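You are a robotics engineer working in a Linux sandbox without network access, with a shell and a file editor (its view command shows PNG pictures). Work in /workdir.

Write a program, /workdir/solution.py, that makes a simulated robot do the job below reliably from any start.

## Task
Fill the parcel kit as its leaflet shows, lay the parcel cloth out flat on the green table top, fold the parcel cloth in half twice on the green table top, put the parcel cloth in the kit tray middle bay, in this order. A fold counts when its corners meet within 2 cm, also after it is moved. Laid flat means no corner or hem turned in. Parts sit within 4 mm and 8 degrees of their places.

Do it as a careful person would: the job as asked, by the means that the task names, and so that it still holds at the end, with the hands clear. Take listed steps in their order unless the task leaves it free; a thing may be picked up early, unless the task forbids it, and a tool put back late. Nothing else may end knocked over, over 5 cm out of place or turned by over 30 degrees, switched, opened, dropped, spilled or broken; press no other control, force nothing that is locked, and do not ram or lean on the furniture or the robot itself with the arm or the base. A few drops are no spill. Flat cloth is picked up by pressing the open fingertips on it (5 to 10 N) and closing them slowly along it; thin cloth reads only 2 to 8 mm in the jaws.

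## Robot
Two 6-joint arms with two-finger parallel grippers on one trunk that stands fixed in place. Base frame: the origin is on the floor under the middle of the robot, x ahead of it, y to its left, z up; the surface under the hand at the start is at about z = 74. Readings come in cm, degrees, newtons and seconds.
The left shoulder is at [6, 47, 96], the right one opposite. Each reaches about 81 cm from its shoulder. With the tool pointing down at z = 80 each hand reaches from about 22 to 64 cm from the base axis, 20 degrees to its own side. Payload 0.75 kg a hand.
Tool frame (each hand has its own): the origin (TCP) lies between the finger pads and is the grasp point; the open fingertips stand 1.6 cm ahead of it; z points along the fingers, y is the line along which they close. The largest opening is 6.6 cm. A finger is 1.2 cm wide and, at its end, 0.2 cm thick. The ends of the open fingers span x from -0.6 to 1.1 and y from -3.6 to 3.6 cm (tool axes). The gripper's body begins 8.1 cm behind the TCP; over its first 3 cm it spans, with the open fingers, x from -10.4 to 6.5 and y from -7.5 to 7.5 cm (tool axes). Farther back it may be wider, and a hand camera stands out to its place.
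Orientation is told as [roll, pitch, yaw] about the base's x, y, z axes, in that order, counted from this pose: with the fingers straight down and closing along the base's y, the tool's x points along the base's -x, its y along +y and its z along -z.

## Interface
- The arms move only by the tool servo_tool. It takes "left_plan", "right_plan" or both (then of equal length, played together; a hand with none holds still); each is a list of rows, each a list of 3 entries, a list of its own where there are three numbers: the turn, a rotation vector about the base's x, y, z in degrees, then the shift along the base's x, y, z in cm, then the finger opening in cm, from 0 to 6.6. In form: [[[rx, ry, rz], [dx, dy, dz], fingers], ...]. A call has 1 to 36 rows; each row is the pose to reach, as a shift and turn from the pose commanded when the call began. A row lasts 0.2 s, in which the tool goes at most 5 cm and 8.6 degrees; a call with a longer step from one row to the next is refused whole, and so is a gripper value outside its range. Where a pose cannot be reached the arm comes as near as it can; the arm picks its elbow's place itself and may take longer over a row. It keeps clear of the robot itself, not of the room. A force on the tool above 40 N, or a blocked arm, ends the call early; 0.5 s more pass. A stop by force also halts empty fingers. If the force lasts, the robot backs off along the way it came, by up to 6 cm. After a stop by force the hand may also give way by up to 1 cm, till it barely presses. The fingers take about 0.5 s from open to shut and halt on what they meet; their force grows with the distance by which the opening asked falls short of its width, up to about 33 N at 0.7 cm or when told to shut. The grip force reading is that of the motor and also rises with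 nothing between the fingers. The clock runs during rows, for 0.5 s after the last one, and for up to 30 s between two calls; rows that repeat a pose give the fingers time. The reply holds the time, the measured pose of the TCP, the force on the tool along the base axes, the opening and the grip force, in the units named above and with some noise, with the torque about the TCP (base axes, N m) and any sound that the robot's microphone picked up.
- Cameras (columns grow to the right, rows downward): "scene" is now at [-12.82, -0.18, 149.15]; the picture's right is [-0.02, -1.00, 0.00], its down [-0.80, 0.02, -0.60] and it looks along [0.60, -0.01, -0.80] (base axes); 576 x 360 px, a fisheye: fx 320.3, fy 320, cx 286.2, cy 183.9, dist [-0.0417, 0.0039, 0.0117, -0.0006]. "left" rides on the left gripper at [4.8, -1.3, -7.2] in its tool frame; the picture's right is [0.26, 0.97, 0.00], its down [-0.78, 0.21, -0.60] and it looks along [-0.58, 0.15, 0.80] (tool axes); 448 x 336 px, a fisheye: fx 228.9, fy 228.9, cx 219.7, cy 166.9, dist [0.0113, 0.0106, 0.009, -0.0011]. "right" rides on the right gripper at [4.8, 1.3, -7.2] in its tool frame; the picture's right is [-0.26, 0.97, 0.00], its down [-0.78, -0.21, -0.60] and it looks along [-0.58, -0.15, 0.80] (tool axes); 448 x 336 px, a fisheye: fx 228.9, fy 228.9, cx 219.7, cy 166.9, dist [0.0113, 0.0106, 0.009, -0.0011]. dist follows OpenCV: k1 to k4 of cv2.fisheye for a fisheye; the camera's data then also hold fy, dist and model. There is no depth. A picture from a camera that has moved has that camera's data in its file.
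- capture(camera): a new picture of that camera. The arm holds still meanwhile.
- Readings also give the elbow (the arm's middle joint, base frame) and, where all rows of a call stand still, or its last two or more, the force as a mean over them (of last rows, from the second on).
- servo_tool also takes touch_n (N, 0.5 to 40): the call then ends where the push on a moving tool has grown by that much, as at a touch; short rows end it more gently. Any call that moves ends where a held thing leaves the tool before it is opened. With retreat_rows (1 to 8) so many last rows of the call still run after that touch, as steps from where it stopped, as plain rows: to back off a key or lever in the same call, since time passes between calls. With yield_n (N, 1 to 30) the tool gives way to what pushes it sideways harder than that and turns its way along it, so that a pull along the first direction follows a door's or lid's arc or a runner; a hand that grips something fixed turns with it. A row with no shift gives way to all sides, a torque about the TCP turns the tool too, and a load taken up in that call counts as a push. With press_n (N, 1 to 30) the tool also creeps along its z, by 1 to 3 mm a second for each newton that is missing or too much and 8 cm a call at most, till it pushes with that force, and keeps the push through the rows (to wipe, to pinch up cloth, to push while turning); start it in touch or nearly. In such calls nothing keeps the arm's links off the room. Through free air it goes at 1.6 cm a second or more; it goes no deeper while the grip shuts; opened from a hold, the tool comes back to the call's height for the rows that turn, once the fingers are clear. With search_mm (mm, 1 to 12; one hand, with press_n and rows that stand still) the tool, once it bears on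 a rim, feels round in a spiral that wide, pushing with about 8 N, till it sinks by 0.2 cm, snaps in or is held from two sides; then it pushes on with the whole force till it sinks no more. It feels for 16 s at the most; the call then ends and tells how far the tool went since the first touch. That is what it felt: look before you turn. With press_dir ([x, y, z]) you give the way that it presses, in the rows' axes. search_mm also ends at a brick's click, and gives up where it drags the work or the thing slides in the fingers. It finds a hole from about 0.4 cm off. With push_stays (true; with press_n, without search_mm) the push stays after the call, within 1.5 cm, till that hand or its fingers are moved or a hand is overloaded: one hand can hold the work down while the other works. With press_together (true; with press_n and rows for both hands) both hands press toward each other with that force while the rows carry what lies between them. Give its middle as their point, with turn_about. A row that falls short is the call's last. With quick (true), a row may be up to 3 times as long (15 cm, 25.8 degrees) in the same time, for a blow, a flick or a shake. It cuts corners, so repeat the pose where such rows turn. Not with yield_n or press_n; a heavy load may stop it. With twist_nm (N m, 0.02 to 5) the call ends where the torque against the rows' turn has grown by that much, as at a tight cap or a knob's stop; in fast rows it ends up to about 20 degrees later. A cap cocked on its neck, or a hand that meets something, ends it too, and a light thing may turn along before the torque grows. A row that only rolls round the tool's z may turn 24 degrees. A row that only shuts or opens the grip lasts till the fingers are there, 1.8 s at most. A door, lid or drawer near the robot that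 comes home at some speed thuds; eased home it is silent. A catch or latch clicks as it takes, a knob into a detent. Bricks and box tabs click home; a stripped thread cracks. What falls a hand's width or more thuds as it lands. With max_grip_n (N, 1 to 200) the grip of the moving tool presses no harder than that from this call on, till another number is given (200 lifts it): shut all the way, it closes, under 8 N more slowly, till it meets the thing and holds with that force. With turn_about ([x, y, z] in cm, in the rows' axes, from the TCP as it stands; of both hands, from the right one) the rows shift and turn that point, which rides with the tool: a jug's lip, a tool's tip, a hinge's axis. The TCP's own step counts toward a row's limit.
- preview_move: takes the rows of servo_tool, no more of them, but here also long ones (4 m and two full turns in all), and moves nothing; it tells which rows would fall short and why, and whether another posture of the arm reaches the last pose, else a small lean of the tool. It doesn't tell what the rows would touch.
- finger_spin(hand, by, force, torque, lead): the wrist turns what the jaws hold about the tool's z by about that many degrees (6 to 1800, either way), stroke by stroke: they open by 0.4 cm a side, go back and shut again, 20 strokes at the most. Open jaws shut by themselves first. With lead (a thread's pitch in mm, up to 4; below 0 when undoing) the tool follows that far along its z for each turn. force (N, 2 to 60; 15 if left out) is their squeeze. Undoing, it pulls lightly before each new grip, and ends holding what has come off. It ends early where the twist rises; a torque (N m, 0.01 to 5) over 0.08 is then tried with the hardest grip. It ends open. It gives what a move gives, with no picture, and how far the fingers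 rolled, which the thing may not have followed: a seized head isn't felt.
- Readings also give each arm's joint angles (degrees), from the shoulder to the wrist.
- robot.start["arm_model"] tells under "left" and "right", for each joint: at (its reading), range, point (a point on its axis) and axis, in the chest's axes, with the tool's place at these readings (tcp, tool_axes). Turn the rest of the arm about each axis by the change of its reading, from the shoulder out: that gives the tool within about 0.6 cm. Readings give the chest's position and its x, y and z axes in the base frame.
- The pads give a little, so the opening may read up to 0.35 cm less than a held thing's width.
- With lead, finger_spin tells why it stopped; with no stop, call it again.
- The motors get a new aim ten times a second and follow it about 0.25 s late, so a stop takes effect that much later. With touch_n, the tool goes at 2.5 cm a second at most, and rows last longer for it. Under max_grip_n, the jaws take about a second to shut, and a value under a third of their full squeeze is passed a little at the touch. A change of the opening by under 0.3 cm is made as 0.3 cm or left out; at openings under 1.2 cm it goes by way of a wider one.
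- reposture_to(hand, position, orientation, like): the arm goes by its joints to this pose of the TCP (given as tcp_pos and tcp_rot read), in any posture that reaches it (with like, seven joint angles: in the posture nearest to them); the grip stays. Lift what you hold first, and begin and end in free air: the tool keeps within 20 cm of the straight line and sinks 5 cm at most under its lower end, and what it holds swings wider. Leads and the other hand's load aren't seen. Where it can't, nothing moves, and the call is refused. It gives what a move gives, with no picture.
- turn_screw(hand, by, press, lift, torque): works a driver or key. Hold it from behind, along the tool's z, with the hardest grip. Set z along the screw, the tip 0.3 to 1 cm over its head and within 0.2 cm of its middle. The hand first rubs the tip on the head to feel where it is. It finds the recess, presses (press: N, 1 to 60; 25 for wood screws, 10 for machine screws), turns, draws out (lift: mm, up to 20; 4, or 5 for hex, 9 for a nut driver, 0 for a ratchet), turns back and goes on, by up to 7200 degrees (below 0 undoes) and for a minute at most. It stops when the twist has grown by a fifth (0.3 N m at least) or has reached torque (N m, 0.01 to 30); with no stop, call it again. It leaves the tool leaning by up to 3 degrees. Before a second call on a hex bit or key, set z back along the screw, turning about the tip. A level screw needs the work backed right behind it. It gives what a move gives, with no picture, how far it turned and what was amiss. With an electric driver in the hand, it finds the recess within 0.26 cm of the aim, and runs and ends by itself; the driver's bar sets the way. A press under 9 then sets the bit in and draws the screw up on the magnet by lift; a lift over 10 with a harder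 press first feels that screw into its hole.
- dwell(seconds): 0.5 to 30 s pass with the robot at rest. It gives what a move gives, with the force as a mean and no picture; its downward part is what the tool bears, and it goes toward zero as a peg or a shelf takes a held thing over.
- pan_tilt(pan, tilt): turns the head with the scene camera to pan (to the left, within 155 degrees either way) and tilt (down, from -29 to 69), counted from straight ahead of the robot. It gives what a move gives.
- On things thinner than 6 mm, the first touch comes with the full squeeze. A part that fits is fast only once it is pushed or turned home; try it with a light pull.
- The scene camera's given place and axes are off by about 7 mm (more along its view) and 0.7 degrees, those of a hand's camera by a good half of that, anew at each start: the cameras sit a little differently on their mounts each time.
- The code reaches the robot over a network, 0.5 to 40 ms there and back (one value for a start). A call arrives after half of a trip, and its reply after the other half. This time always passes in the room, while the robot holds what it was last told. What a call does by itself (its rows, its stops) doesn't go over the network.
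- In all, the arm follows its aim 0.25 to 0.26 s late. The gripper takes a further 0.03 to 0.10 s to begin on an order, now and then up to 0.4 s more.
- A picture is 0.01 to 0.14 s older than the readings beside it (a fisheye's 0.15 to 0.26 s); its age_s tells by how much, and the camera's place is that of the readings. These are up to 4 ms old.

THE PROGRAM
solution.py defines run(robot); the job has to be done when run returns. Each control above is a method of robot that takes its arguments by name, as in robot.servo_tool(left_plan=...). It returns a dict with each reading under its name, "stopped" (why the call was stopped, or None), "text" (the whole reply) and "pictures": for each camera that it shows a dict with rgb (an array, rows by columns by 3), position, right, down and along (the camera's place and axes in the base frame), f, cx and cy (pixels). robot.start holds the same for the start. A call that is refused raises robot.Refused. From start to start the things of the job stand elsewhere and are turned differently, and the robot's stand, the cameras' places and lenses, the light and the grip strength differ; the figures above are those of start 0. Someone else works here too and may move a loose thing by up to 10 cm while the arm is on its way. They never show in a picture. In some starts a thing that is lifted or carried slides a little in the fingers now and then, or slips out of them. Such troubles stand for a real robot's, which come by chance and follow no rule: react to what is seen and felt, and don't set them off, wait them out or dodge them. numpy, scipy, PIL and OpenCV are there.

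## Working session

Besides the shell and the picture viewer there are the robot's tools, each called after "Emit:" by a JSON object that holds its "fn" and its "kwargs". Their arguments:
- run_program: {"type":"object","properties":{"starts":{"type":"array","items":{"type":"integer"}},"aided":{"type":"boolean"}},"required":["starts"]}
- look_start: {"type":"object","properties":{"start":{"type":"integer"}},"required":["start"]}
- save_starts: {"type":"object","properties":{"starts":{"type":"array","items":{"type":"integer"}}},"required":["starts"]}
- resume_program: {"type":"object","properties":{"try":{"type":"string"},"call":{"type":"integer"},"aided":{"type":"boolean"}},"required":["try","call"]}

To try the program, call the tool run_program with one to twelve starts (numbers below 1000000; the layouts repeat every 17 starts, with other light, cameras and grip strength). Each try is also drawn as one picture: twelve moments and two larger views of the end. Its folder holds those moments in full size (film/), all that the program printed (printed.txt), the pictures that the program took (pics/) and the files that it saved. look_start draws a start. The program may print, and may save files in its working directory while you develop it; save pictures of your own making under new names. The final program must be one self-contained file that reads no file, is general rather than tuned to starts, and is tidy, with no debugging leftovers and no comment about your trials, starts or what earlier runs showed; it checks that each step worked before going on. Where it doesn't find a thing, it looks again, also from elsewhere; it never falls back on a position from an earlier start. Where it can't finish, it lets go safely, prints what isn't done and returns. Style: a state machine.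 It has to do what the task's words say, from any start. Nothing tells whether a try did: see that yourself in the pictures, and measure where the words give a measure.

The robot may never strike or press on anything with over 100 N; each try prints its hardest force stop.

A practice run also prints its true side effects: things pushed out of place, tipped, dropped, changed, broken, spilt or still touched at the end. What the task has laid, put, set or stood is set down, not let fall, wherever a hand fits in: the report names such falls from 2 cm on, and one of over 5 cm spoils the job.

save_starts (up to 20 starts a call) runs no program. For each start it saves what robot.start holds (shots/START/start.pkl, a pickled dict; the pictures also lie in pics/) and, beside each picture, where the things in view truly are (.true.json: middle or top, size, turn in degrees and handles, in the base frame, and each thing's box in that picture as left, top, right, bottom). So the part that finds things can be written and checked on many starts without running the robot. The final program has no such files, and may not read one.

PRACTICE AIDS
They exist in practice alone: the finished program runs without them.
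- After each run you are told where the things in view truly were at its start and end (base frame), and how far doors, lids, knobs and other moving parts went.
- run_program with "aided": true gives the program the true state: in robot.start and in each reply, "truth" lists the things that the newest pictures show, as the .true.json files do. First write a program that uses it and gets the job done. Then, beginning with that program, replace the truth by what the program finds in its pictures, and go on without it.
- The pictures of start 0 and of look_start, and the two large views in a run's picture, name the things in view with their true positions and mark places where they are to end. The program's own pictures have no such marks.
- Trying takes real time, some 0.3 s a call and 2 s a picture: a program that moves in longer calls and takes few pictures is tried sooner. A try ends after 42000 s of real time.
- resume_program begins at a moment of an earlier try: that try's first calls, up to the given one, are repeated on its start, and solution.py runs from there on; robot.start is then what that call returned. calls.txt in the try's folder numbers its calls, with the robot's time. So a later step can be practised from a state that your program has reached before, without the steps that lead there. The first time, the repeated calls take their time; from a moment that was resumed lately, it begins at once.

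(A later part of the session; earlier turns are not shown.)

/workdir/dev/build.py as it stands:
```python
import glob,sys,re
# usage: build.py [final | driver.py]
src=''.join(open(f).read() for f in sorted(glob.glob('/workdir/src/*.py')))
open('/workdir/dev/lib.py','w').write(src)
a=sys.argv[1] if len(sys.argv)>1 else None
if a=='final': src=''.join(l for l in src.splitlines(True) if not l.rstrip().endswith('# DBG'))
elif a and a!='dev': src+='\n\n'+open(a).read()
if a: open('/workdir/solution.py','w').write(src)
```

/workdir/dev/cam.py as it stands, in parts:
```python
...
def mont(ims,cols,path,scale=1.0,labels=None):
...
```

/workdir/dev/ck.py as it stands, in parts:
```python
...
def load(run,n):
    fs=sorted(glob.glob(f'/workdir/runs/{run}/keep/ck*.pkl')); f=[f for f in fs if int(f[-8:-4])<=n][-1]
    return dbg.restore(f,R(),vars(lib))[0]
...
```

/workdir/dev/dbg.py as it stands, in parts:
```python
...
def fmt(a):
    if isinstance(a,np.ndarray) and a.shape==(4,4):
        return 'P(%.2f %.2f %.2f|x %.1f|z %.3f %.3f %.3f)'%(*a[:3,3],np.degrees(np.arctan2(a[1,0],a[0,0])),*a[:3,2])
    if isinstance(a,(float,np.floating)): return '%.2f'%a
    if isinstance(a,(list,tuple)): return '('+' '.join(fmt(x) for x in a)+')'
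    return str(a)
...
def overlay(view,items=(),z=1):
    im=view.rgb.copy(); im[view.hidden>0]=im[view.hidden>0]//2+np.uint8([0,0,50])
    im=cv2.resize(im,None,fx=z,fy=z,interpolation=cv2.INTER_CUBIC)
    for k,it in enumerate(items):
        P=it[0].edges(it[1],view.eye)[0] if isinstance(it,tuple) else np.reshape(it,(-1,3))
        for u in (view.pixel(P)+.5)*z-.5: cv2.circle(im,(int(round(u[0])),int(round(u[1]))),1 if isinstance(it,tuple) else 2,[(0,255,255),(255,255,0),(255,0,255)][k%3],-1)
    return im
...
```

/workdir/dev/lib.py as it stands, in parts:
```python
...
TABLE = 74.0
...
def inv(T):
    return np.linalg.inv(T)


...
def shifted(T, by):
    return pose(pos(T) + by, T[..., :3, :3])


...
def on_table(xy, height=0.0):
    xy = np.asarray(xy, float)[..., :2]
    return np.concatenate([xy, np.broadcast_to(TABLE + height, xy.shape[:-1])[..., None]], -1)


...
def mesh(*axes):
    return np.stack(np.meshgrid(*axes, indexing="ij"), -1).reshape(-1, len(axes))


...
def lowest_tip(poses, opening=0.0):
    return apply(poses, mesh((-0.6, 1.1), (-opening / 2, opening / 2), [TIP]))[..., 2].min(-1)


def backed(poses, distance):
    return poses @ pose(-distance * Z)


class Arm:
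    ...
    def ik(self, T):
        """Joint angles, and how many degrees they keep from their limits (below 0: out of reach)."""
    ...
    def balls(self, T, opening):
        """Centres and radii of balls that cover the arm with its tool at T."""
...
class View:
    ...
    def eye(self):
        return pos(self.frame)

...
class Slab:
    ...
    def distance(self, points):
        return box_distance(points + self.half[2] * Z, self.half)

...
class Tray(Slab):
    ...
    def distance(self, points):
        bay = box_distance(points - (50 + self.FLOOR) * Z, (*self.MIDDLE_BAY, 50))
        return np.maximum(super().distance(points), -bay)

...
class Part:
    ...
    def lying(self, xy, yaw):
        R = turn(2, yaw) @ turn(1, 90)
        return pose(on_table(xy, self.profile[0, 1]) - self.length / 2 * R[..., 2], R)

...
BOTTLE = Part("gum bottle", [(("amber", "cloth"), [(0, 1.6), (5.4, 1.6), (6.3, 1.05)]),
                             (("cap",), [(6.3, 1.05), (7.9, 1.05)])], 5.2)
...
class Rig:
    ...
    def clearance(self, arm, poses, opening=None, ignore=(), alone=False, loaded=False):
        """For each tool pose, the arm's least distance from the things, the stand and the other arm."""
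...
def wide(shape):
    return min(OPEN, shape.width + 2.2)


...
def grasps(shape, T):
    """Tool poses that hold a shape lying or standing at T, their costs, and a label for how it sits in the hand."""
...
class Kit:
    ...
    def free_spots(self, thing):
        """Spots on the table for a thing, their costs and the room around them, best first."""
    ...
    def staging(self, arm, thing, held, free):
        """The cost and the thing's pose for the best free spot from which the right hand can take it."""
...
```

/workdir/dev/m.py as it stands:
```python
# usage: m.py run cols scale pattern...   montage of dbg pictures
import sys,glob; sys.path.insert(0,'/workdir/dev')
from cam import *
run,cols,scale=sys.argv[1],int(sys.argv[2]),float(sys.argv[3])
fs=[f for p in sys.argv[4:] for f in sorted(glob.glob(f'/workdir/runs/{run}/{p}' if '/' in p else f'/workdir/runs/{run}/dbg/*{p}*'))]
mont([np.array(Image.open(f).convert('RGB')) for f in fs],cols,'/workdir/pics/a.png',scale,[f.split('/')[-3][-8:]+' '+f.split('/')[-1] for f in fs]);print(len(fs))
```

View /workdir/pics/a.png

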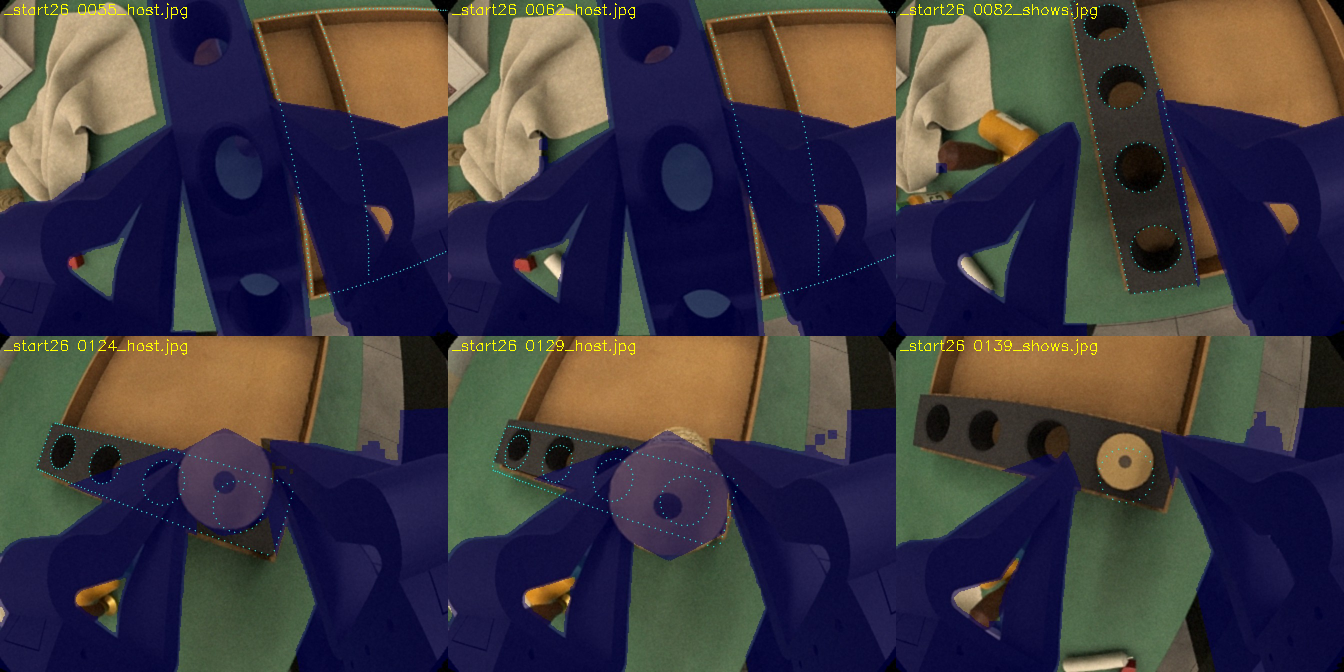

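```bash
cd /workdir && python3 dev/build.py >/dev/null; cat > /tmp/a1.py <<'E'
import sys; sys.path.insert(0,'/workdir/dev')
from ck import *
job=load('014_start18',161); kit,rig,f=job.kit,job.rig,job.finder
for t in rig.things:
    if t.T is not None and not t.placed: print(getattr(t.shape,'name','heap'),dbg.fmt(t.T))
b=[t for t in f.parts if t.shape is BOTTLE and not t.placed][0]
for arm in rig.arms:
    poses,costs,labels=grasps(b.shape,b.T)
    q,m=arm.ik(poses); q2,m2=arm.ik(backed(poses,7))
    ok=(np.minimum(m,m2)>1)
    print(arm.name,'ik ok',ok.sum())
    for k in np.flatnonzero(ok):
        P=poses[k:k+1]; c,r=arm.balls(P,wide(b.shape))
        gaps={getattr(t.shape,'name','heap'):round(float((t.distance(c[0])-r).min()),1) for t in rig.things if t.T is not None and t is not b}
        print(labels[k],dbg.fmt(poses[k]),round(m[k]),round(m2[k]),np.abs(q[k]-q2[k]).max().round(),'clear',rig.clearance(arm,P,wide(b.shape),[b],True),sorted(gaps.items(),key=lambda e:e[1])[:2], 'table',(c[0,:,2]-r-TABLE).min().round(1))
job=load('014_start26',293); kit,rig,f=job.kit,job.rig,job.finder
arm=rig.right; t=arm.load; print(dbg.fmt(arm.held),dbg.fmt(arm.taken))
sp,c,room=kit.free_spots(t); print(len(sp),(room>6.5).sum(),sp[:5],c[:5])
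for posture in (np.eye(4),shifted(t.shape.lying((0,0),0),-TABLE*Z)):
    for h in (arm.held,arm.taken):
        g=posture@inv(h); print(dbg.fmt(g),lowest_tip(g), kit.staging(arm,t,h,(sp,c,room))[0])
E
python3 /tmp/a1.py
```

```text
kit tray P(40.11 -42.51 77.00|x 0.7|z 0.000 0.000 1.000)
leaflet P(61.00 30.55 74.00|x -2.3|z 0.000 0.000 1.000)
parcel cloth P(0.00 0.00 0.00|x 0.0|z 0.000 0.000 1.000)
gum bottle P(62.58 2.71 74.00|x -0.0|z 0.000 0.000 1.000)
candle P(50.08 -23.39 74.02|x -0.0|z -0.000 0.000 1.000)
candle P(48.48 15.39 74.01|x 0.0|z 0.000 -0.000 1.000)
wax stick P(32.75 -14.47 74.81|x -72.4|z -0.511 0.860 -0.000)
wax stick P(31.50 -2.16 74.80|x 144.4|z 0.046 0.999 0.000)
parcel seal P(44.27 -12.96 74.02|x 0.0|z -0.000 -0.000 1.000)
left ik ok 0
right ik ok 0
P(-4.27 0.11 -0.94|x 179.1|z 0.936 0.001 0.352) P(-4.27 0.11 -0.94|x 179.1|z 0.936 0.001 0.352)
672 373 [[ 33.   -9. ]
 [ 33.  -10.5]
 [ 34.5 -10.5]
 [ 33.  -12. ]
 [ 34.5  -9. ]] [0.04 0.05 0.06 0.06 0.06]
P(-0.62 0.11 4.33|x -179.8|z 0.936 0.005 0.352) 4.332427248584568 inf
P(-0.62 0.11 4.33|x -179.8|z 0.936 0.005 0.352) 4.332427248584568 inf
P(0.33 0.11 1.62|x -0.1|z 0.352 0.005 -0.936) -0.0853733726432857 inf
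P(0.33 0.11 1.62|x -0.1|z 0.352 0.005 -0.936) -0.0853733726432857 inf
```

```bash
cd /workdir && grep -n "RETRY" runs/014_start28/log.txt | head -5 | cut -c1-160; n=$(grep -n "RETRY" runs/014_start28/log.txt | head -1 | cut -d: -f1); sed -n "$((n-24)),$((n+16))p" runs/014_start28/log.txt | cut -c1-250
```

```text
202:[209 401] RETRY the gum bottle is not seen in its place
222:[250 520] RETRY no gum bottle is in sight
243:[292 656] RETRY no gum bottle is in sight
264:[332 779] RETRY no gum bottle is in sight
300:[406 966] RETRY the hands cannot carry the cloth that way
[179 350] STATE take CHECKPOINT 179 36.48 -59.27 350.00
[179 350] plan gum bottle P(36.00 -1.50 74.00|x -15.0|z 0.000 0.000 1.000) 0.10 right (P(36.05 -1.31 79.50|x -105.0|z 0.000 0.000 -1.000) seat)
[182 363] track gum bottle 0.42 ((0.56 (35.80 -1.30) 1.00))
[182 363] spot gum bottle P(35.91 -1.42 74.00|x -0.0|z 0.000 -0.000 1.000) [-0.09  0.08  0.  ] mine-true [-0.59  0.08 -0.05] true [36.5, -1.5, 78.0] yaw -15.0 tilt 4 grasp P(36.05 -1.31 79.50|x -105.0|z 0.000 0.000 -1.000)
[184 367] grip gum bottle 3.05 3.20 [-2.6 -5.4  2.4]
[186 369] inspect gum bottle ((19 0.26 [-0.03  0.03  0.  ] [-0.01 -0.11 -0.  ]) (28 0.41 [-0.93 -0.22 -0.07] [ 2.07 -7.71 -0.22]))
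[186 369]    held True mine-true [-0.26  0.55 -0.08] true [36.2, -1.7, 82.5] yaw -15.0 tilt 3
[186 369] STATE seat CHECKPOINT 186 24.07 -0.86 368.70
[188 374] inspect gum bottle ((21 0.36 [ 0.02 -0.    0.  ] [0.08 0.12 0.  ]) (29 0.54 [ 0.62 -0.13 -0.23] [1.58 2.49 0.  ]))
[188 374]    held True mine-true [-0.69  0.08  0.21] true [30.3, -30.5, 85.4] yaw -75.0 tilt 6
[188 374] host 38 0.68 [-0.2  -0.01 -0.24] [-0.02 -0.39 -0.16] mine-true [-0.65  0.13  0.  ] true [33.7, -30.5, 76.4] yaw 90.0 tilt 0
[192 379] learn: outlier right [ 0.14  0.21 -0.02 -0.37 -0.08  0.55]
[193 380] lower [ 0.35 -0.06  0.38] [2.1 0.6 6.1] 3.02
[195 383] inspect gum bottle ((9 0.18 [ 0.01 -0.09 -0.  ] [0.23 0.01 0.  ]) (22 0.41 [-0.21 -0.23 -0.07] [1.23 1.23 0.  ]))
[195 383]    held True mine-true [-0.42 -0.05  0.15] true [30.4, -30.5, 85.1] yaw -74.0 tilt 12
[195 383] host 40 0.63 [-0.35  0.   -0.24] [-0.03 -0.38 -0.08] mine-true [-0.84  0.12  0.  ] true [33.7, -30.5, 76.4] yaw 90.0 tilt 0
[200 389] lower [0.18 0.06 0.11] [ 0.3 -1.1  6.9] 3.02
[201 390] lower [0.99 0.18 0.71] [ 4.4 -1.1 17.4] 3.09
[203 393] inspect gum bottle ((12 0.21 [-0.07 -0.04 -0.01] [ 0.22 -0.15  0.  ]) (23 0.32 [ 3.13 -0.01  0.57] [ 0.8  21.51  0.06]))
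[203 393]    held False mine-true [-0.92  0.17 -1.84] true [30.4, -30.4, 87.4] yaw -68.0 tilt 22
[203 393] host 38 0.58 [ 0.24  0.04 -0.19] [-0.04 -0.38  0.04] mine-true [-1.09  0.02  0.  ] true [33.6, -30.4, 76.4] yaw 90.0 tilt 0
[205 396] lower [-0.01 -0.1  -0.04] [1.3 1.9 2.7] 3.05
[206 398] lower [ 0.28 -0.02  0.27] [2.2 0.1 6.8] 3.04
[209 401] shows gum bottle -0.17 0.34
[209 401] RETRY the gum bottle is not seen in its place
[209 401] STATE recover CHECKPOINT 209 24.01 -30.10 400.80
[212 404] shows gum bottle -0.22 0.17
[214 407] shows gum bottle -0.05 0.38
[216 410] slab kit tray 76 0.26 P(33.25 -42.82 76.55|x -1.1|z -0.002 0.003 1.000)
[216 410] survey ((gum bottle 0.35 (33.70 -35.10)) (gum bottle 0.34 (38.70 0.90)) (gum bottle 0.33 (37.60 1.60)) (gum bottle 0.32 (43.50 1.20)) (gum bottle 0.32 (42.60 -12.70)) (gum bottle 0.31 (42.80 -16.60)) (gum bottle 0.29 (53.60 -6.70)) (gum bot
[218 414] survey ((gum bottle 0.34 (38.70 0.90)) (gum bottle 0.32 (37.00 0.90)) (gum bottle 0.30 (41.30 2.00)) (gum bottle 0.30 (37.20 -1.60)) (gum bottle 0.27 (50.60 -16.40)) (gum bottle 0.24 (52.70 55.80)) (gum bottle 0.24 (53.60 -6.70)) (gum bottl
[220 416] survey ((gum bottle 0.30 (38.70 0.90)) (gum bottle 0.29 (38.00 1.20)) (gum bottle 0.27 (42.10 -11.40)) (gum bottle 0.26 (49.70 -16.40)) (gum bottle 0.26 (37.10 -1.70)) (gum bottle 0.24 (52.70 55.80)) (gum bottle 0.24 (53.60 -6.70)) (gum bot
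[223 426] survey ((gum bottle 0.27 (40.90 0.90)) (gum bottle 0.25 (39.10 1.80)) (gum bottle 0.24 (52.70 55.80)) (gum bottle 0.23 (71.80 53.80)) (gum bottle 0.23 (41.90 0.00)) (gum bottle 0.23 (38.70 0.90)) (gum bottle 0.22 (42.60 -12.70)) (gum bottle
[225 430] survey ((gum bottle 0.26 (39.10 1.80)) (gum bottle 0.25 (40.90 0.90)) (gum bottle 0.24 (52.70 55.80)) (gum bottle 0.23 (54.80 56.50)) (gum bottle 0.23 (37.10 -1.20)) (gum bottle 0.22 (38.70 0.90)) (gum bottle 0.21 (41.90 0.00)) (gum bottle 
[227 434] survey ((gum bottle 0.25 (40.90 0.90)) (gum bottle 0.25 (37.10 -0.70)) (gum bottle 0.23 (54.80 55.80)) (gum bottle 0.23 (69.00 50.40)) (gum bottle 0.22 (38.70 0.90)) (gum bottle 0.21 (41.90 0.00)) (gum bottle 0.19 (52.70 55.80)) (gum bottle
[230 443] survey ((gum bottle 0.24 (41.80 0.50)) (gum bottle 0.23 (42.60 -11.80)) (gum bottle 0.22 (53.50 55.80)) (gum bottle 0.22 (44.40 1.20)) (gum bottle 0.19 (52.70 55.80)) (gum bottle 0.17 (42.30 -13.90)) (gum bottle 0.17 (38.70 0.90)) (gum bott
[232 448] survey ((gum bottle 0.23 (42.60 -11.80)) (gum bottle 0.22 (45.60 -0.40)) (gum bottle 0.22 (44.70 56.30)) (gum bottle 0.22 (38.70 -4.80)) (gum bottle 0.19 (52.70 55.80)) (gum bottle 0.17 (38.70 0.90)) (gum bottle 0.17 (69.80 50.40)) (gum bot
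[235 463] survey ((gum bottle 0.24 (42.60 -11.40)) (gum bottle 0.23 (47.40 56.30)) (gum bottle 0.22 (43.00 0.60)) (gum bottle 0.22 (43.80 56.30)) (gum bottle 0.19 (52.70 55.80)) (gum bottle 0.17 (69.80 50.40)) (gum bottle 0.16 (38.70 -3.60)) (gum bot
[237 471] survey ((gum bottle 0.24 (42.60 -11.40)) (gum bottle 0.23 (41.80 0.50)) (gum bottle 0.23 (47.40 56.30)) (gum bottle 0.21 (55.20 -11.80)) (gum bottle 0.19 (52.70 55.80)) (gum bottle 0.17 (69.80 50.40)) (gum bottle 0.16 (38.70 -3.60)) (gum bo
[241 485] survey ((gum bottle 0.24 (47.40 55.80)) (gum bottle 0.24 (42.60 -11.40)) (gum bottle 0.24 (41.80 0.50)) (gum bottle 0.21 (69.50 53.40)) (gum bottle 0.19 (52.70 55.80)) (gum bottle 0.17 (43.70 0.00)) (gum bottle 0.17 (40.10 -4.90)) (gum bott
[245 500] survey ((gum bottle 0.24 (42.60 -12.30)) (gum bottle 0.23 (46.10 -0.90)) (gum bottle 0.21 (42.20 0.50)) (gum bottle 0.21 (55.40 -11.80)) (gum bottle 0.17 (43.70 0.00)) (gum bottle 0.17 (40.10 -4.90)) (gum bottle 0.15 (42.80 -13.00)))
```

```bash
cd /workdir && sed -n 160,178p runs/014_start28/log.txt | cut -c1-250; python3 dev/m.py 014_start28 3 0.5 0182_spot 0186_inspect 0188_inspect 0195_inspect 0203_inspect 0209_shows; sed -n '/^class Part/,/^class Block/p' src/b_vision.py
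```

```text
[156 314] host 42 0.46 [-0.21 -0.05 -0.14] [-0.1  -0.04  0.44] mine-true [-0.54  0.18  0.  ] true [33.8, -30.5, 76.4] yaw 90.0 tilt 0
[159 318] learn: outlier right [-0.47  0.02  0.15  0.23 -0.09 -0.59]
[162 321] lower [-0.08 -0.06  0.08] [-0.1  0.6  2.6] 3.02
[163 323] lower [-0.04 -0.09  0.02] [-0.4  0.4  1.8] 3.02
[166 326] shows gum bottle 0.66 0.48
[166 326] seated gum bottle mine-true [-0.65  0.11  0.05] true [36.7, -30.5, 78.3] yaw -133.0 tilt 0
[166 326] STATE take CHECKPOINT 166 23.92 -30.17 326.00
[166 326] plan gum bottle P(44.62 9.69 74.02|x -0.0|z -0.000 -0.000 1.000) 4.44 left (P(44.72 9.52 79.52|x 120.0|z 0.000 0.000 -1.000) set down)
[169 335] track gum bottle 0.69 ((0.75 (44.40 10.10) 1.00))
[169 335] spot gum bottle P(44.78 9.61 74.00|x -0.0|z -0.000 -0.000 1.000) [ 0.16 -0.09 -0.02] mine-true [-0.32 -0.09  0.05] true [45.1, 9.7, 77.9] yaw -1.0 tilt 0 grasp P(44.72 9.52 79.52|x 120.0|z 0.000 0.000 -1.000)
[171 340] grip gum bottle 3.01 3.20 [ 2.3 -1.   5.2]
[173 341] inspect gum bottle ((43 0.60 [ 0.05  0.07 -0.02] [-0.11  0.14  0.  ]) (43 0.55 [-0.21  0.26  1.19] [-0.31 -0.65 -0.01]))
[173 341]    held False mine-true [-0.34 -0.09  0.01] true [45.0, 10.0, 82.3] yaw 0.0 tilt 1
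[173 341] STATE set down CHECKPOINT 173 45.08 -59.24 341.20
[174 343] learn: outlier left [-0.07  1.01 -1.71  0.3   0.81 -0.  ]
[175 343] inspect gum bottle ((38 0.52 [-0.    0.04  0.  ] [ 0.07 -0.11  0.  ]) (37 0.54 [-0.07  0.03 -0.03] [ 0.16 -1.08  0.  ]))
[175 343]    held False mine-true [-0.31 -0.17 -0.01] true [36.4, -1.6, 80.8] yaw -15.0 tilt 1
[177 346] set down P(36.00 -1.50 74.00|x -15.0|z 0.000 0.000 1.000) [ 0.23 -0.01  0.29] [-4.   6.3  0.6] P(36.02 -1.74 79.68|x 105.1|z 0.001 -0.000 -1.000)
[179 350] STATE take CHECKPOINT 179 36.48 -59.27 350.00
6
class Part:
    """A slim part along z, its origin in its foot, made of convex pieces.

    A piece is (materials, [(z, radius), ...]); grip is the height at which it is held;
    akin are the materials that it resembles in some light.
    """

    squeeze, give = 14, 0.6

    def __init__(self, name, pieces, grip, sides=24, reversible=False, akin=()):
        self.name, self.pieces, self.grip, self.sides, self.reversible = name, pieces, grip, sides, reversible
        self.akin = akin
        self.profile = np.array([level for _, levels in pieces for level in levels])
        self.length, self.radius = self.profile.max(0)
        self.materials = tuple({m for materials, _ in pieces for m in materials})
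        self.width = 2 * np.interp(grip, *self.profile.T)
        corners = ring(sides) / np.cos(np.pi / sides) ** (sides == 4)
        self.hulls = [np.vstack([r * corners + z * Z for z, r in levels]) for _, levels in pieces]
        self.skin = np.vstack([self.radius * ring(6) + z * Z for z in np.linspace(0, self.length, 5)])

    def distance(self, points):
        radial = np.abs(points[..., :2]).max(-1) if self.sides == 4 else norm(points[..., :2])
        return box_distance(np.stack([radial, points[..., 2] - self.length / 2], -1), (self.radius, self.length / 2))

    def likeness(self, view):
        return view.share(*self.materials) + 0.45 * view.share(*self.akin)

    def edges(self, T, eye):
        """Points on the outline seen from eye, with the directions along and across it."""
        ray = unit(apply(T, self.length / 2 * Z) - eye)
        across = unit(np.cross(ray, X if abs(ray[0]) < 0.8 else Y))
        axes = np.array([across, np.cross(ray, across), ray]).T

        def flat(points):
            local = (points - eye) @ axes
            return local[:, :2] / np.maximum(local[:, 2:], 0.5)

        corners = [apply(T, hull) for hull in self.hulls]
        corners = [c[cv2.convexHull(np.float32(1000 * flat(c)), returnPoints=False).ravel()] for c in corners]
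        points, along, outward = [], [], []
        for own in corners:
            sides = np.roll(own, -1, 0) - own
            counts = np.maximum(norm(sides) / 0.3, 1).astype(int)
            index = np.repeat(np.arange(len(own)), counts)
            share = (np.arange(len(index)) - (np.cumsum(counts) - counts)[index] + 0.5) / counts[index]
            p = own[index] + share[:, None] * sides[index]
            n = unit(np.cross(sides[index], p - eye))
            n *= np.sign(((p - own.mean(0)) * n).sum(1))[:, None]
            free = np.ones(len(p), bool)
            for other in corners:
                if other is not own:
                    polygon = flat(other)
                    side = np.roll(polygon, -1, 0) - polygon
                    offset = flat(p + 0.1 * n)[:, None] - polygon
                    cross = side[:, 0] * offset[..., 1] - side[:, 1] * offset[..., 0]
                    free &= (cross > 0).any(1) & (cross < 0).any(1)
            points.append(p[free])
            along.append(unit(sides[index])[free])
            outward.append(n[free])
        return np.vstack(points), np.vstack(along), np.vstack(outward)

    def respond(self, view, T, profile, width):
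        """How much each place along each profile looks like this part's outline."""
        own = self.likeness(view)
        inside = (profile(-3, own) + profile(-5, own) + profile(-7, own)) / 3
        outside = (profile(3, own) + profile(5, own) + profile(7, own)) / 3
        near, far = profile(-1) + profile(-2), profile(1) + profile(2)
        step = norm(near - far) / ((near + far).mean(-1) / 2 + 30)
        return np.sqrt(np.clip(inside + 0.05, 0, 0.7) * (1 - 0.8 * outside) * step / 0.03)

    def score(self, view, feet, axes):
        """For many placements: colour evidence for the part (about -1 to 1), and how much of it is in view."""
        rays = unit(feet + axes * self.length / 2 - view.eye)
        side = unit(np.cross(axes, rays) + 1e-4 * X)
        up = np.cross(rays, side)
        slant = np.abs((axes * rays).sum(-1))[:, None]
        rim = np.maximum(0.35, 2.2 * norm(feet - view.eye)[:, None] / view.lens[0])
        inner, outer = [], []
        for (materials, levels), z in itertools.product(self.pieces, np.linspace(0.04, 0.96, 9) * self.length):
            if levels[0][0] <= z < levels[-1][0]:
                r = np.interp(z, *np.array(levels).T)
                middle = feet + z * axes
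                inner += [(materials, middle + s * r * side) for s in (-0.55, 0, 0.55)]
                outer += [middle + s * (self.radius + rim) * side for s in (-1, 1)]
        for z, s in ((0, -1), (self.length, 1)):
            outer += [feet + z * axes + s * (self.radius * slant + rim) * up + k * self.radius * side
                      for k in (-0.6, -0.2, 0.2, 0.6)]
        own = self.likeness(view)
        points = np.array([p for _, p in inner])
        pixels, seen = view.pixel(points), view.sees(points)
        inside = sample(own, pixels)
        if len(self.pieces) > 1:
            for materials, _ in self.pieces:
                rows = [m == materials for m, _ in inner]
                inside[rows] = (inside[rows] + sample(view.share(*materials), pixels[rows])) / 2
        outer = np.array(outer)
        seen_outside = view.sees(outer)
        outside = (sample(own, view.pixel(outer)) * seen_outside).sum(0) / np.maximum(seen_outside.sum(0), 1)
        value = (inside * seen).sum(0) / np.maximum(seen.sum(0), 1) - outside
        return value, np.minimum(seen.mean(0), seen_outside.mean(0)) ** 2

    def lying(self, xy, yaw):
        R = turn(2, yaw) @ turn(1, 90)
        return pose(on_table(xy, self.profile[0, 1]) - self.length / 2 * R[..., 2], R)

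    def rate(self, views, poses):
        values, weights = np.array([self.score(view, pos(poses), poses[:, :3, 2]) for view in views]).swapaxes(0, 1)
        return (values * weights).sum(0) / (weights.sum(0) + 0.15)

    def search(self, views, spots, lying, count=4):
        """The likeliest (score, pose) on the table at these spots, standing or lying."""
        height = self.radius if lying else 0.55 * self.length
        middles = on_table(spots, height)
        votes = [(sample(view.share(*self.materials), view.pixel(middles)) - 0.3) * view.sees(middles)
                 for view in views]
        spots = spots[np.sum(votes, 0) > 0]
        if not len(spots):
            return []
        if lying:
            spots = spots[::1 + len(spots) // 700]
            yaws = np.arange(0, 180 if self.reversible else 360, 10)
            poses = self.lying(np.repeat(spots, len(yaws), 0), np.tile(yaws, len(spots)))
        else:
            poses = pose(on_table(spots))
        scores = self.rate(views, poses)
        middles = pos(poses) + self.length / 2 * poses[:, :3, 2]
        best = []
        while len(best) < count and scores.max() > 0.15:
            k = scores.argmax()
            best.append((scores[k], poses[k]))
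            scores[norm(middles - middles[k]) < (1.8 if lying else 2.5)] = 0
        return best


class Fit:
    """A shape's pose, refined on its edges in some views.

    slack is the doubt about the first pose: degrees about, then cm along, the axes of frame.
    """

    def __init__(self, views, shape, T, slack, reaches=(5, 3, 2), frame=None, trust=4.0):
        frame = pose(pos(T)) if frame is None else frame
        basis = np.kron(np.eye(2), frame[:3, :3])
        basis[3:, :3] = np.radians(np.cross(frame[:3, :3].T, pos(T) - pos(frame))).T
        basis *= slack
        x = np.zeros(6)
        self.T = T
        for reach in reaches:
            found = [self.measure(view, shape, reach) for view in views]
            rows, misses, strong = (np.concatenate(column) for column in zip(*found))
            J, misses = rows[strong] @ basis, misses[strong]
            step = np.zeros(6)
            for scale in np.geomspace(reach, max(0.35, reach / 6), 5):
                weights = trust / (1 + ((misses - J @ step) / scale) ** 2) / max(1, scale) ** 2
                step = np.linalg.solve(J.T * weights @ J + np.eye(6), J.T @ (weights * misses) - x)
            x += step
            twist = basis @ x
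            self.T = pose(pos(T) + twist[3:], rot(twist[:3]) @ T[:3, :3])
        good = np.abs(misses - J @ step) < 0.9
        self.count = int(good.sum())
        self.quality = self.count / (len(strong) + 10)
        self.information = rows[strong][good].T @ rows[strong][good]

    def measure(self, view, shape, reach):
        """For each edge point in view: its motion across the edge for a twist, its miss, and if it was found."""
        points, along, outward = shape.edges(self.T, view.eye)
        u = view.pixel(points)
        slopes = np.stack([(view.pixel(points + 0.01 * axis) - u) / 0.01 for axis in (X, Y, Z)], -1)
        tangent = unit(np.einsum("nij,nj->ni", slopes, along))
        normal = tangent[:, ::-1] * (1, -1)
        width = np.einsum("ni,nij,nj->n", normal, slopes, outward)
        normal *= np.sign(width)[:, None]
        steps = np.arange(-2 * reach - 10, 2 * reach + 11)
        zoom = np.maximum(1, view.lens[0] / norm(points - view.eye) / 15)
        normal, tangent = normal * zoom[:, None], tangent * zoom[:, None]
        grid = u[:, None] + 0.5 * steps[:, None] * normal[:, None]
        columns, lines, cache = np.arange(10, len(steps) - 10), np.arange(len(u))[:, None], {}

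        def profile(shift, image=None):
            """Values along each normal, moved outward by shift half pixels."""
            key = image is None
            if key not in cache:
                source = view.rgb.astype(np.float32) if key else image
                cache[key] = sum(sample(source, grid + s * tangent[:, None]) for s in (-1, 0, 1)) / 3
            return cache[key][lines, columns + np.reshape(shift, (-1, 1))]

        response = shape.respond(view, self.T, profile, np.abs(width) / zoom)
        best = np.clip((response * np.exp(-0.1 * (steps[columns] / reach) ** 2)).argmax(1), 1, len(columns) - 2)
        a, b, c = (response[lines[:, 0], best + k] for k in (-1, 0, 1))
        misses = 0.5 * (steps[columns][best] + np.clip(0.5 * (a - c) / np.minimum(a - 2 * b + c, -1e-6), -1, 1))
        across = np.einsum("ni,nij->nj", normal, slopes) / zoom[:, None] ** 2
        rows = np.hstack([np.radians(np.cross(points - pos(self.T), across)), across])
        seen = view.sees(points)
        return rows[seen], misses[seen], ((b > 1) & (b >= a) & (b >= c))[seen]


TRAY = Tray()
BLACK = Block("black foam block", ("black", "robot"),
              [(-9.0, 1.82, False), (-3.0, 1.72, False), (3.0, 1.72, False), (9.0, 1.82, False)])
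PINK = Block("pink foam block", ("pink",),
             [(-9.3, 1.12, False), (-4.65, 0.92, True), (0, 1.32, False), (4.65, 0.92, True), (9.3, 1.12, False)])
REEL = Part("thread reel", [(("thread",), [(0, 1.68), (6.2, 1.68)])], 5.5, reversible=True, akin=("wood",))
BOTTLE = Part("gum bottle", [(("amber", "cloth"), [(0, 1.6), (5.4, 1.6), (6.3, 1.05)]),
                             (("cap",), [(6.3, 1.05), (7.9, 1.05)])], 5.2)
CANDLE = Part("candle", [(("white", "tinted"), [(0, 1.0), (8.0, 1.0)])], 6.7, akin=("cloth",))
WAX = Part("wax stick", [(("wax", "dark wax"), [(0, 0.8), (9.0, 0.8)])], 7.5, sides=4, reversible=True,
           akin=("handle",))
SEAL = Part("parcel seal", [(("amber",), [(0, 1.2), (0.45, 1.2), (1.0, 0.55)]), (("amber",), [(1.0, 0.5), (1.7, 0.5)]),
                            (("handle",), [(1.7, 0.55), (5.4, 1.2), (7.3, 1.15), (8.4, 0.45)])], 6.6)
LEAFLET = Leaflet()
```

View /workdir/pics/a.png

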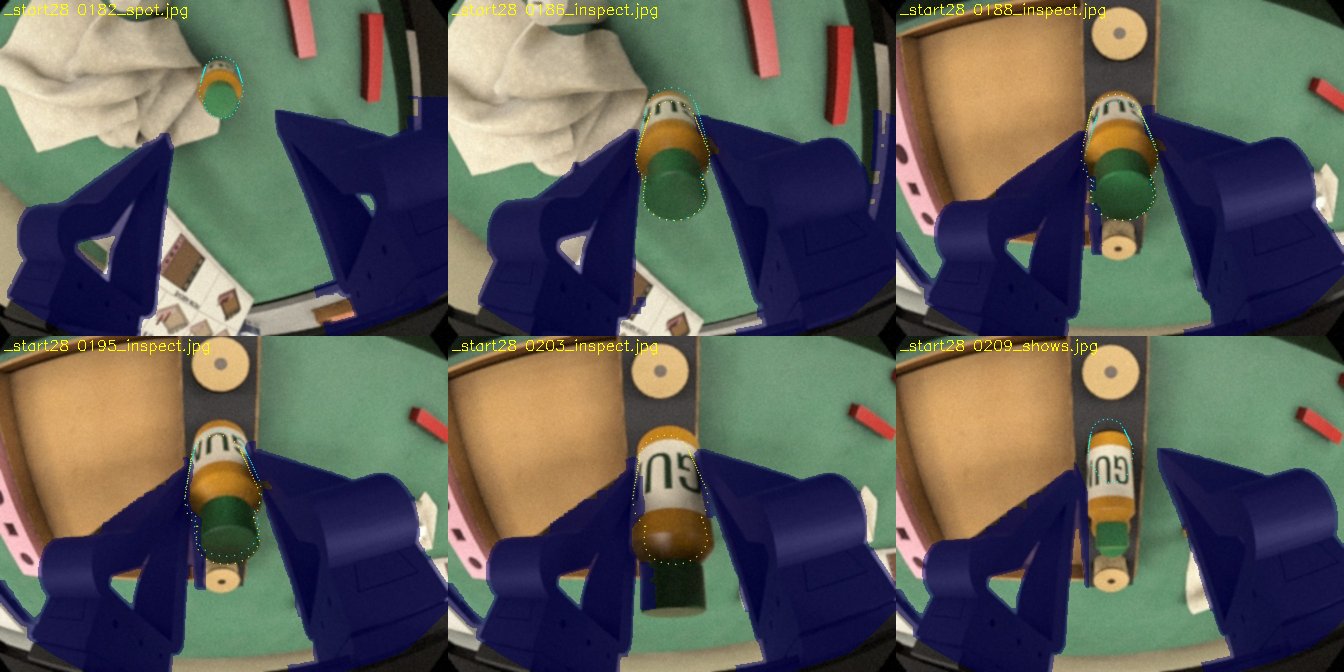

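```bash
cd /workdir && cat > /tmp/a2.py <<'E'
import sys; sys.path.insert(0,'/workdir/dev')
from ck import *
job=load('014_start18',161); kit,rig,f=job.kit,job.rig,job.finder
b=[t for t in f.parts if t.shape is BOTTLE and not t.placed][0]
for arm in rig.arms:
    print(arm.name,arm.shoulder,arm.low,arm.high,arm.lengths)
    poses,costs,labels=grasps(b.shape,b.T)
    q,m=arm.ik(poses); q2,m2=arm.ik(backed(poses,7))
    for k in np.argsort(-m)[:4]: print(labels[k],q[k].round(),q2[k].round(),m[k].round(),m2[k].round())
ims=[]
for run,n in (('014_start26',163),('014_start28',173),('014_start18',161),('014_start29',150)):
    job=load(run,n); f=job.finder; v=f.scene; h=f.cloth.shape
    g=mesh(np.arange(20,70,.5),np.arange(-30,30,.5)); d=f.cloth.distance(on_table(g,1.0))
    im=dbg.overlay(v,[on_table(g[(d>0)&(d<0.5)],0.2)],2)[100:520,300:860]; ims.append(im)
mont(ims,2,'/workdir/pics/a.png',1)
E
python3 /tmp/a2.py; sed -n '/^class Heap/,/^class /p' src/b_vision.py; sed -n '/^class View/,/^class Chart/p' src/b_vision.py; sed -n 1,40p src/b_vision.py
```

```text
left [ 6.01 47.   95.98] [-100.  -98.   21. -110.   14. -169.] [110.  64. 160. 110. 120. 169.] [30.59 30.   19.98]
45.0 [ 36.  63.  48.  15.  25. 161.] [ 35.  47.  71.  21.  19. 154.] 1.0 5.0
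45.0 [  40.   63.   47.  -17.   26. -158.] [  41.   47.   70.  -24.   20. -150.] 1.0 6.0
-45.0 [ 36.  64.  46.  14.  26. -19.] [ 36.  47.  69.  20.  20. -25.] 0.0 6.0
-45.0 [ 40.  64.  46. -16.  27.  21.] [ 41.  47.  69. -22.  21.  29.] 0.0 7.0
right [  6.01 -47.    95.98] [-100.  -98.   21. -110.   14. -169.] [110.  64. 160. 110. 120. 169.] [30.59 30.   19.97]
-60.0 [ 40.  69.  43.  29.   9. -31.] [  40.   51.   73.  134.    6. -137.] -5.0 -24.0
-60.0 [ 45.  71.  40. -53.  16.  59.] [ 46.  52.  71. -99.  14. 108.] -7.0 0.0
-60.0 [ 36.  74.  34.  56.  25. -66.] [  33.   55.   67.   86.   23. -100.] -10.0 9.0
-75.0 [  35.   74.   43.  113.   26. -122.] [  32.   59.   73.  129.   36. -143.] -10.0 -19.0
class Heap:
    """The cloth as a soft obstacle, from its mask on a chart."""
    name = "parcel cloth"

    def __init__(self, chart, mask):
        outside, inside = (cv2.distanceTransform(np.uint8(m), cv2.DIST_L2, 5) for m in (~mask, mask))
        self.chart, self.gaps = chart, np.float32(chart.step * (outside - inside))

    def distance(self, points):
        gaps = sample(self.gaps, self.chart.cell(points)[..., ::-1])
        above = points[..., 2] - TABLE - np.clip(-1.2 * gaps, 0, 5.5)
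        return np.where(gaps > 0, np.hypot(gaps, above), above) + 0.5


class Part:
class View:
    """A picture, the pose of its camera, and which pixels the robot itself hides."""

    def __init__(self, picture, frame, reference=None):
        self.lens = tuple(picture[k] for k in ("f", "fy", "cx", "cy", "dist"))
        self.frame = frame
        self.rgb = np.asarray(picture["rgb"], np.uint8)
        self.hidden = np.zeros(self.rgb.shape[:2], np.uint8)
        self.arm = self.q = None
        self.floor = 0.0
        logs = self.logs().reshape(-1, 3)[::5]
        green = logs[(logs[:, 0] < -0.14) & (logs[:, 1] > 0.05) & (logs[:, 2] > 3.8)]
        if len(green) < 0.02 * len(logs) and reference is not None:
            self.reference = reference
        else:
            green = green[norm(green[:, :2] - np.median(green[:, :2], 0)) < 0.08]
            self.reference = np.median(green, 0)
        self.maps = None

    def logs(self):
        L = np.log(cv2.GaussianBlur(self.rgb.astype(np.float32), (0, 0), 0.7) + 4)
        return np.dstack([L[..., 0] - L[..., 1], L[..., 1] - L[..., 2], L[..., 1]])

    def share(self, *materials):
        """For each pixel, the chance that it shows one of these materials."""
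        if self.maps is None:
            colour = self.logs() - self.reference.astype(np.float32)
            noise = 0.015 * np.exp(-np.minimum(colour[..., 2], 0))
            odds = {}
            for name, (lit, shaded, spread) in MATERIALS.items():
                scale = np.float32([1 / spread, 1 / spread, 1 / 0.16])
                way = np.float32(np.subtract(shaded, lit)) * scale
                miss = (colour - np.float32(lit)) * scale
                miss -= np.clip(miss @ way / (way @ way), 0, 1)[..., None] * way
                widen = 1 + (noise / spread) ** 2
                square = (miss[..., 0] ** 2 + miss[..., 1] ** 2) / widen + miss[..., 2] ** 2
                odds[name] = (1 + square / 6) ** -4.5
            total = sum(odds.values()) + 0.004
            self.maps = {name: np.uint8(255 * value / total) for name, value in odds.items()}
        return sum(self.maps[name].astype(np.float32) for name in materials) / 255

    def covered(self):
        """For each pixel, how surely it shows something other than the green top; glare bleaches colours."""
        logs = self.logs()
        glare = np.clip((logs[..., 2] - 5.25) / 0.2, 0, 1)
        return np.clip((logs[..., 0] - np.float32(self.reference[0]) + 0.13 * glare - 0.15) / 0.2, 0, 1)

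    @property
    def eye(self):
        return pos(self.frame)

    def pixel(self, points):
        local = (np.asarray(points) - self.eye) @ self.frame[:3, :3]
        f, fy, cx, cy, k = self.lens
        radius = norm(local[..., :2]) + 1e-9
        angle = np.minimum(np.arctan2(radius, local[..., 2]), 1.6)
        a2 = angle * angle
        bent = angle * (1 + a2 * (k[0] + a2 * (k[1] + a2 * (k[2] + a2 * k[3])))) / radius
        return np.stack([cx + f * bent * local[..., 0], cy + fy * bent * local[..., 1]], -1)

    def hide(self, points, grow=0):
        """Marks the convex body with these corners as hidden."""
        a, b = np.triu_indices(len(points), 1)
        share = np.linspace(0, 1, 5)[:, None, None]
        pixels = self.pixel((points[a] * share + points[b] * (1 - share)).reshape(-1, 3))
        hull = cv2.convexHull(np.int32(pixels.round()))
        cv2.fillConvexPoly(self.hidden, hull, 1)
        if grow:
            cv2.polylines(self.hidden, [hull], True, 1, 2 * grow)

    def hide_fingers(self, T, opening):
        for finger in finger_points(opening, (TIP, -5, -7)):
            self.hide(apply(T, finger), 4)
        dark = cv2.morphologyEx(np.uint8(self.share("black", "robot") > 0.3), cv2.MORPH_OPEN, np.ones((3, 3)))
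        self.hidden &= cv2.dilate(cv2.morphologyEx(dark, cv2.MORPH_CLOSE, np.ones((9, 9))), np.ones((7, 7)))

    def hide_balls(self, centres, radii):
        for (u, v), size in zip(self.pixel(centres), self.lens[0] * radii / norm(centres - self.eye)):
            cv2.circle(self.hidden, (int(u), int(v)), int(size) + 2, 1, -1)

    def sees(self, points):
        u = self.pixel(points)
        height, width = self.hidden.shape
        inside = (u > 2).all(-1) & (u < (width - 3, height - 3)).all(-1)
        inside &= norm(u - self.lens[2:4]) < 1.08 * self.lens[0]
        rays = points - self.eye
        drop = np.clip((STAND[1][2] - self.eye[2]) / np.minimum(rays[..., 2], -1e-6), 0, 1)
        behind_stand = (drop < 1) & (self.eye[0] + drop * rays[..., 0] < STAND[1][0])
        inside &= points[..., 2] > self.floor
        return inside & ~behind_stand & (sample(self.hidden, u, cv2.INTER_NEAREST) == 0)


def sample(image, pixels, how=cv2.INTER_LINEAR):
    flat = np.float32(pixels).reshape(-1, 2)
    count = len(flat)
    flat = np.vstack([flat, np.zeros((1024 - count % 1024, 2), np.float32)]).reshape(-1, 1024, 2)
    values = cv2.remap(image, flat, None, how, borderMode=cv2.BORDER_REPLICATE)
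    return values.reshape((-1,) + image.shape[2:])[:count].reshape(np.shape(pixels)[:-1] + image.shape[2:])


class Chart:
# ---------------------------------------------------------------- pictures

# Each material runs from a lit to a shaded end in (log R/G, log G/B, log G), all taken
# relative to the table top in the same picture; the last number is its spread in colour.
MATERIALS = {
    "table": ((0.00, 0.00, 0.15), (0.04, -0.01, -0.9), 0.050),
    "black": ((0.37, -0.21, -0.5), (0.35, -0.17, -1.9), 0.055),
    "robot": ((0.36, -0.13, -0.6), (0.33, -0.05, -2.2), 0.055),
    "pink": ((0.63, -0.26, 0.35), (0.72, -0.27, -0.6), 0.045),
    "cavity": ((0.75, -0.28, -0.6), (0.95, -0.28, -1.5), 0.060),
    "wood": ((0.61, 0.17, 0.25), (0.72, 0.30, -0.9), 0.045),
    "thread": ((0.50, 0.12, 0.45), (0.50, 0.15, -0.5), 0.045),
    "amber": ((0.62, 0.50, 0.25), (0.70, 1.15, -0.4), 0.085),
    "cap": ((-0.20, 0.16, 0.25), (-0.42, 0.30, -0.5), 0.070),
    "white": ((0.35, -0.14, 0.90), (0.35, -0.12, -0.2), 0.030),
    "tinted": ((0.34, -0.05, 0.45), (0.28, 0.08, -0.35), 0.032),
    "cloth": ((0.41, -0.10, 0.70), (0.42, -0.05, -0.6), 0.030),
    "wax": ((0.85, -0.20, 0.05), (1.50, -0.03, -0.9), 0.085),
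    "dark wax": ((1.08, -0.09, -1.1), (1.70, 0.05, -2.0), 0.110),
    "handle": ((0.62, -0.05, -0.5), (0.78, 0.12, -1.4), 0.075),
}
STAND = (np.array([-30.0, -59.0, 0.0]), np.array([17.9, 59.0, 83.7]))


class View:
    """A picture, the pose of its camera, and which pixels the robot itself hides."""

    def __init__(self, picture, frame, reference=None):
        self.lens = tuple(picture[k] for k in ("f", "fy", "cx", "cy", "dist"))
        self.frame = frame
        self.rgb = np.asarray(picture["rgb"], np.uint8)
        self.hidden = np.zeros(self.rgb.shape[:2], np.uint8)
        self.arm = self.q = None
        self.floor = 0.0
        logs = self.logs().reshape(-1, 3)[::5]
        green = logs[(logs[:, 0] < -0.14) & (logs[:, 1] > 0.05) & (logs[:, 2] > 3.8)]
        if len(green) < 0.02 * len(logs) and reference is not None:
            self.reference = reference
        else:
            green = green[norm(green[:, :2] - np.median(green[:, :2], 0)) < 0.08]
```

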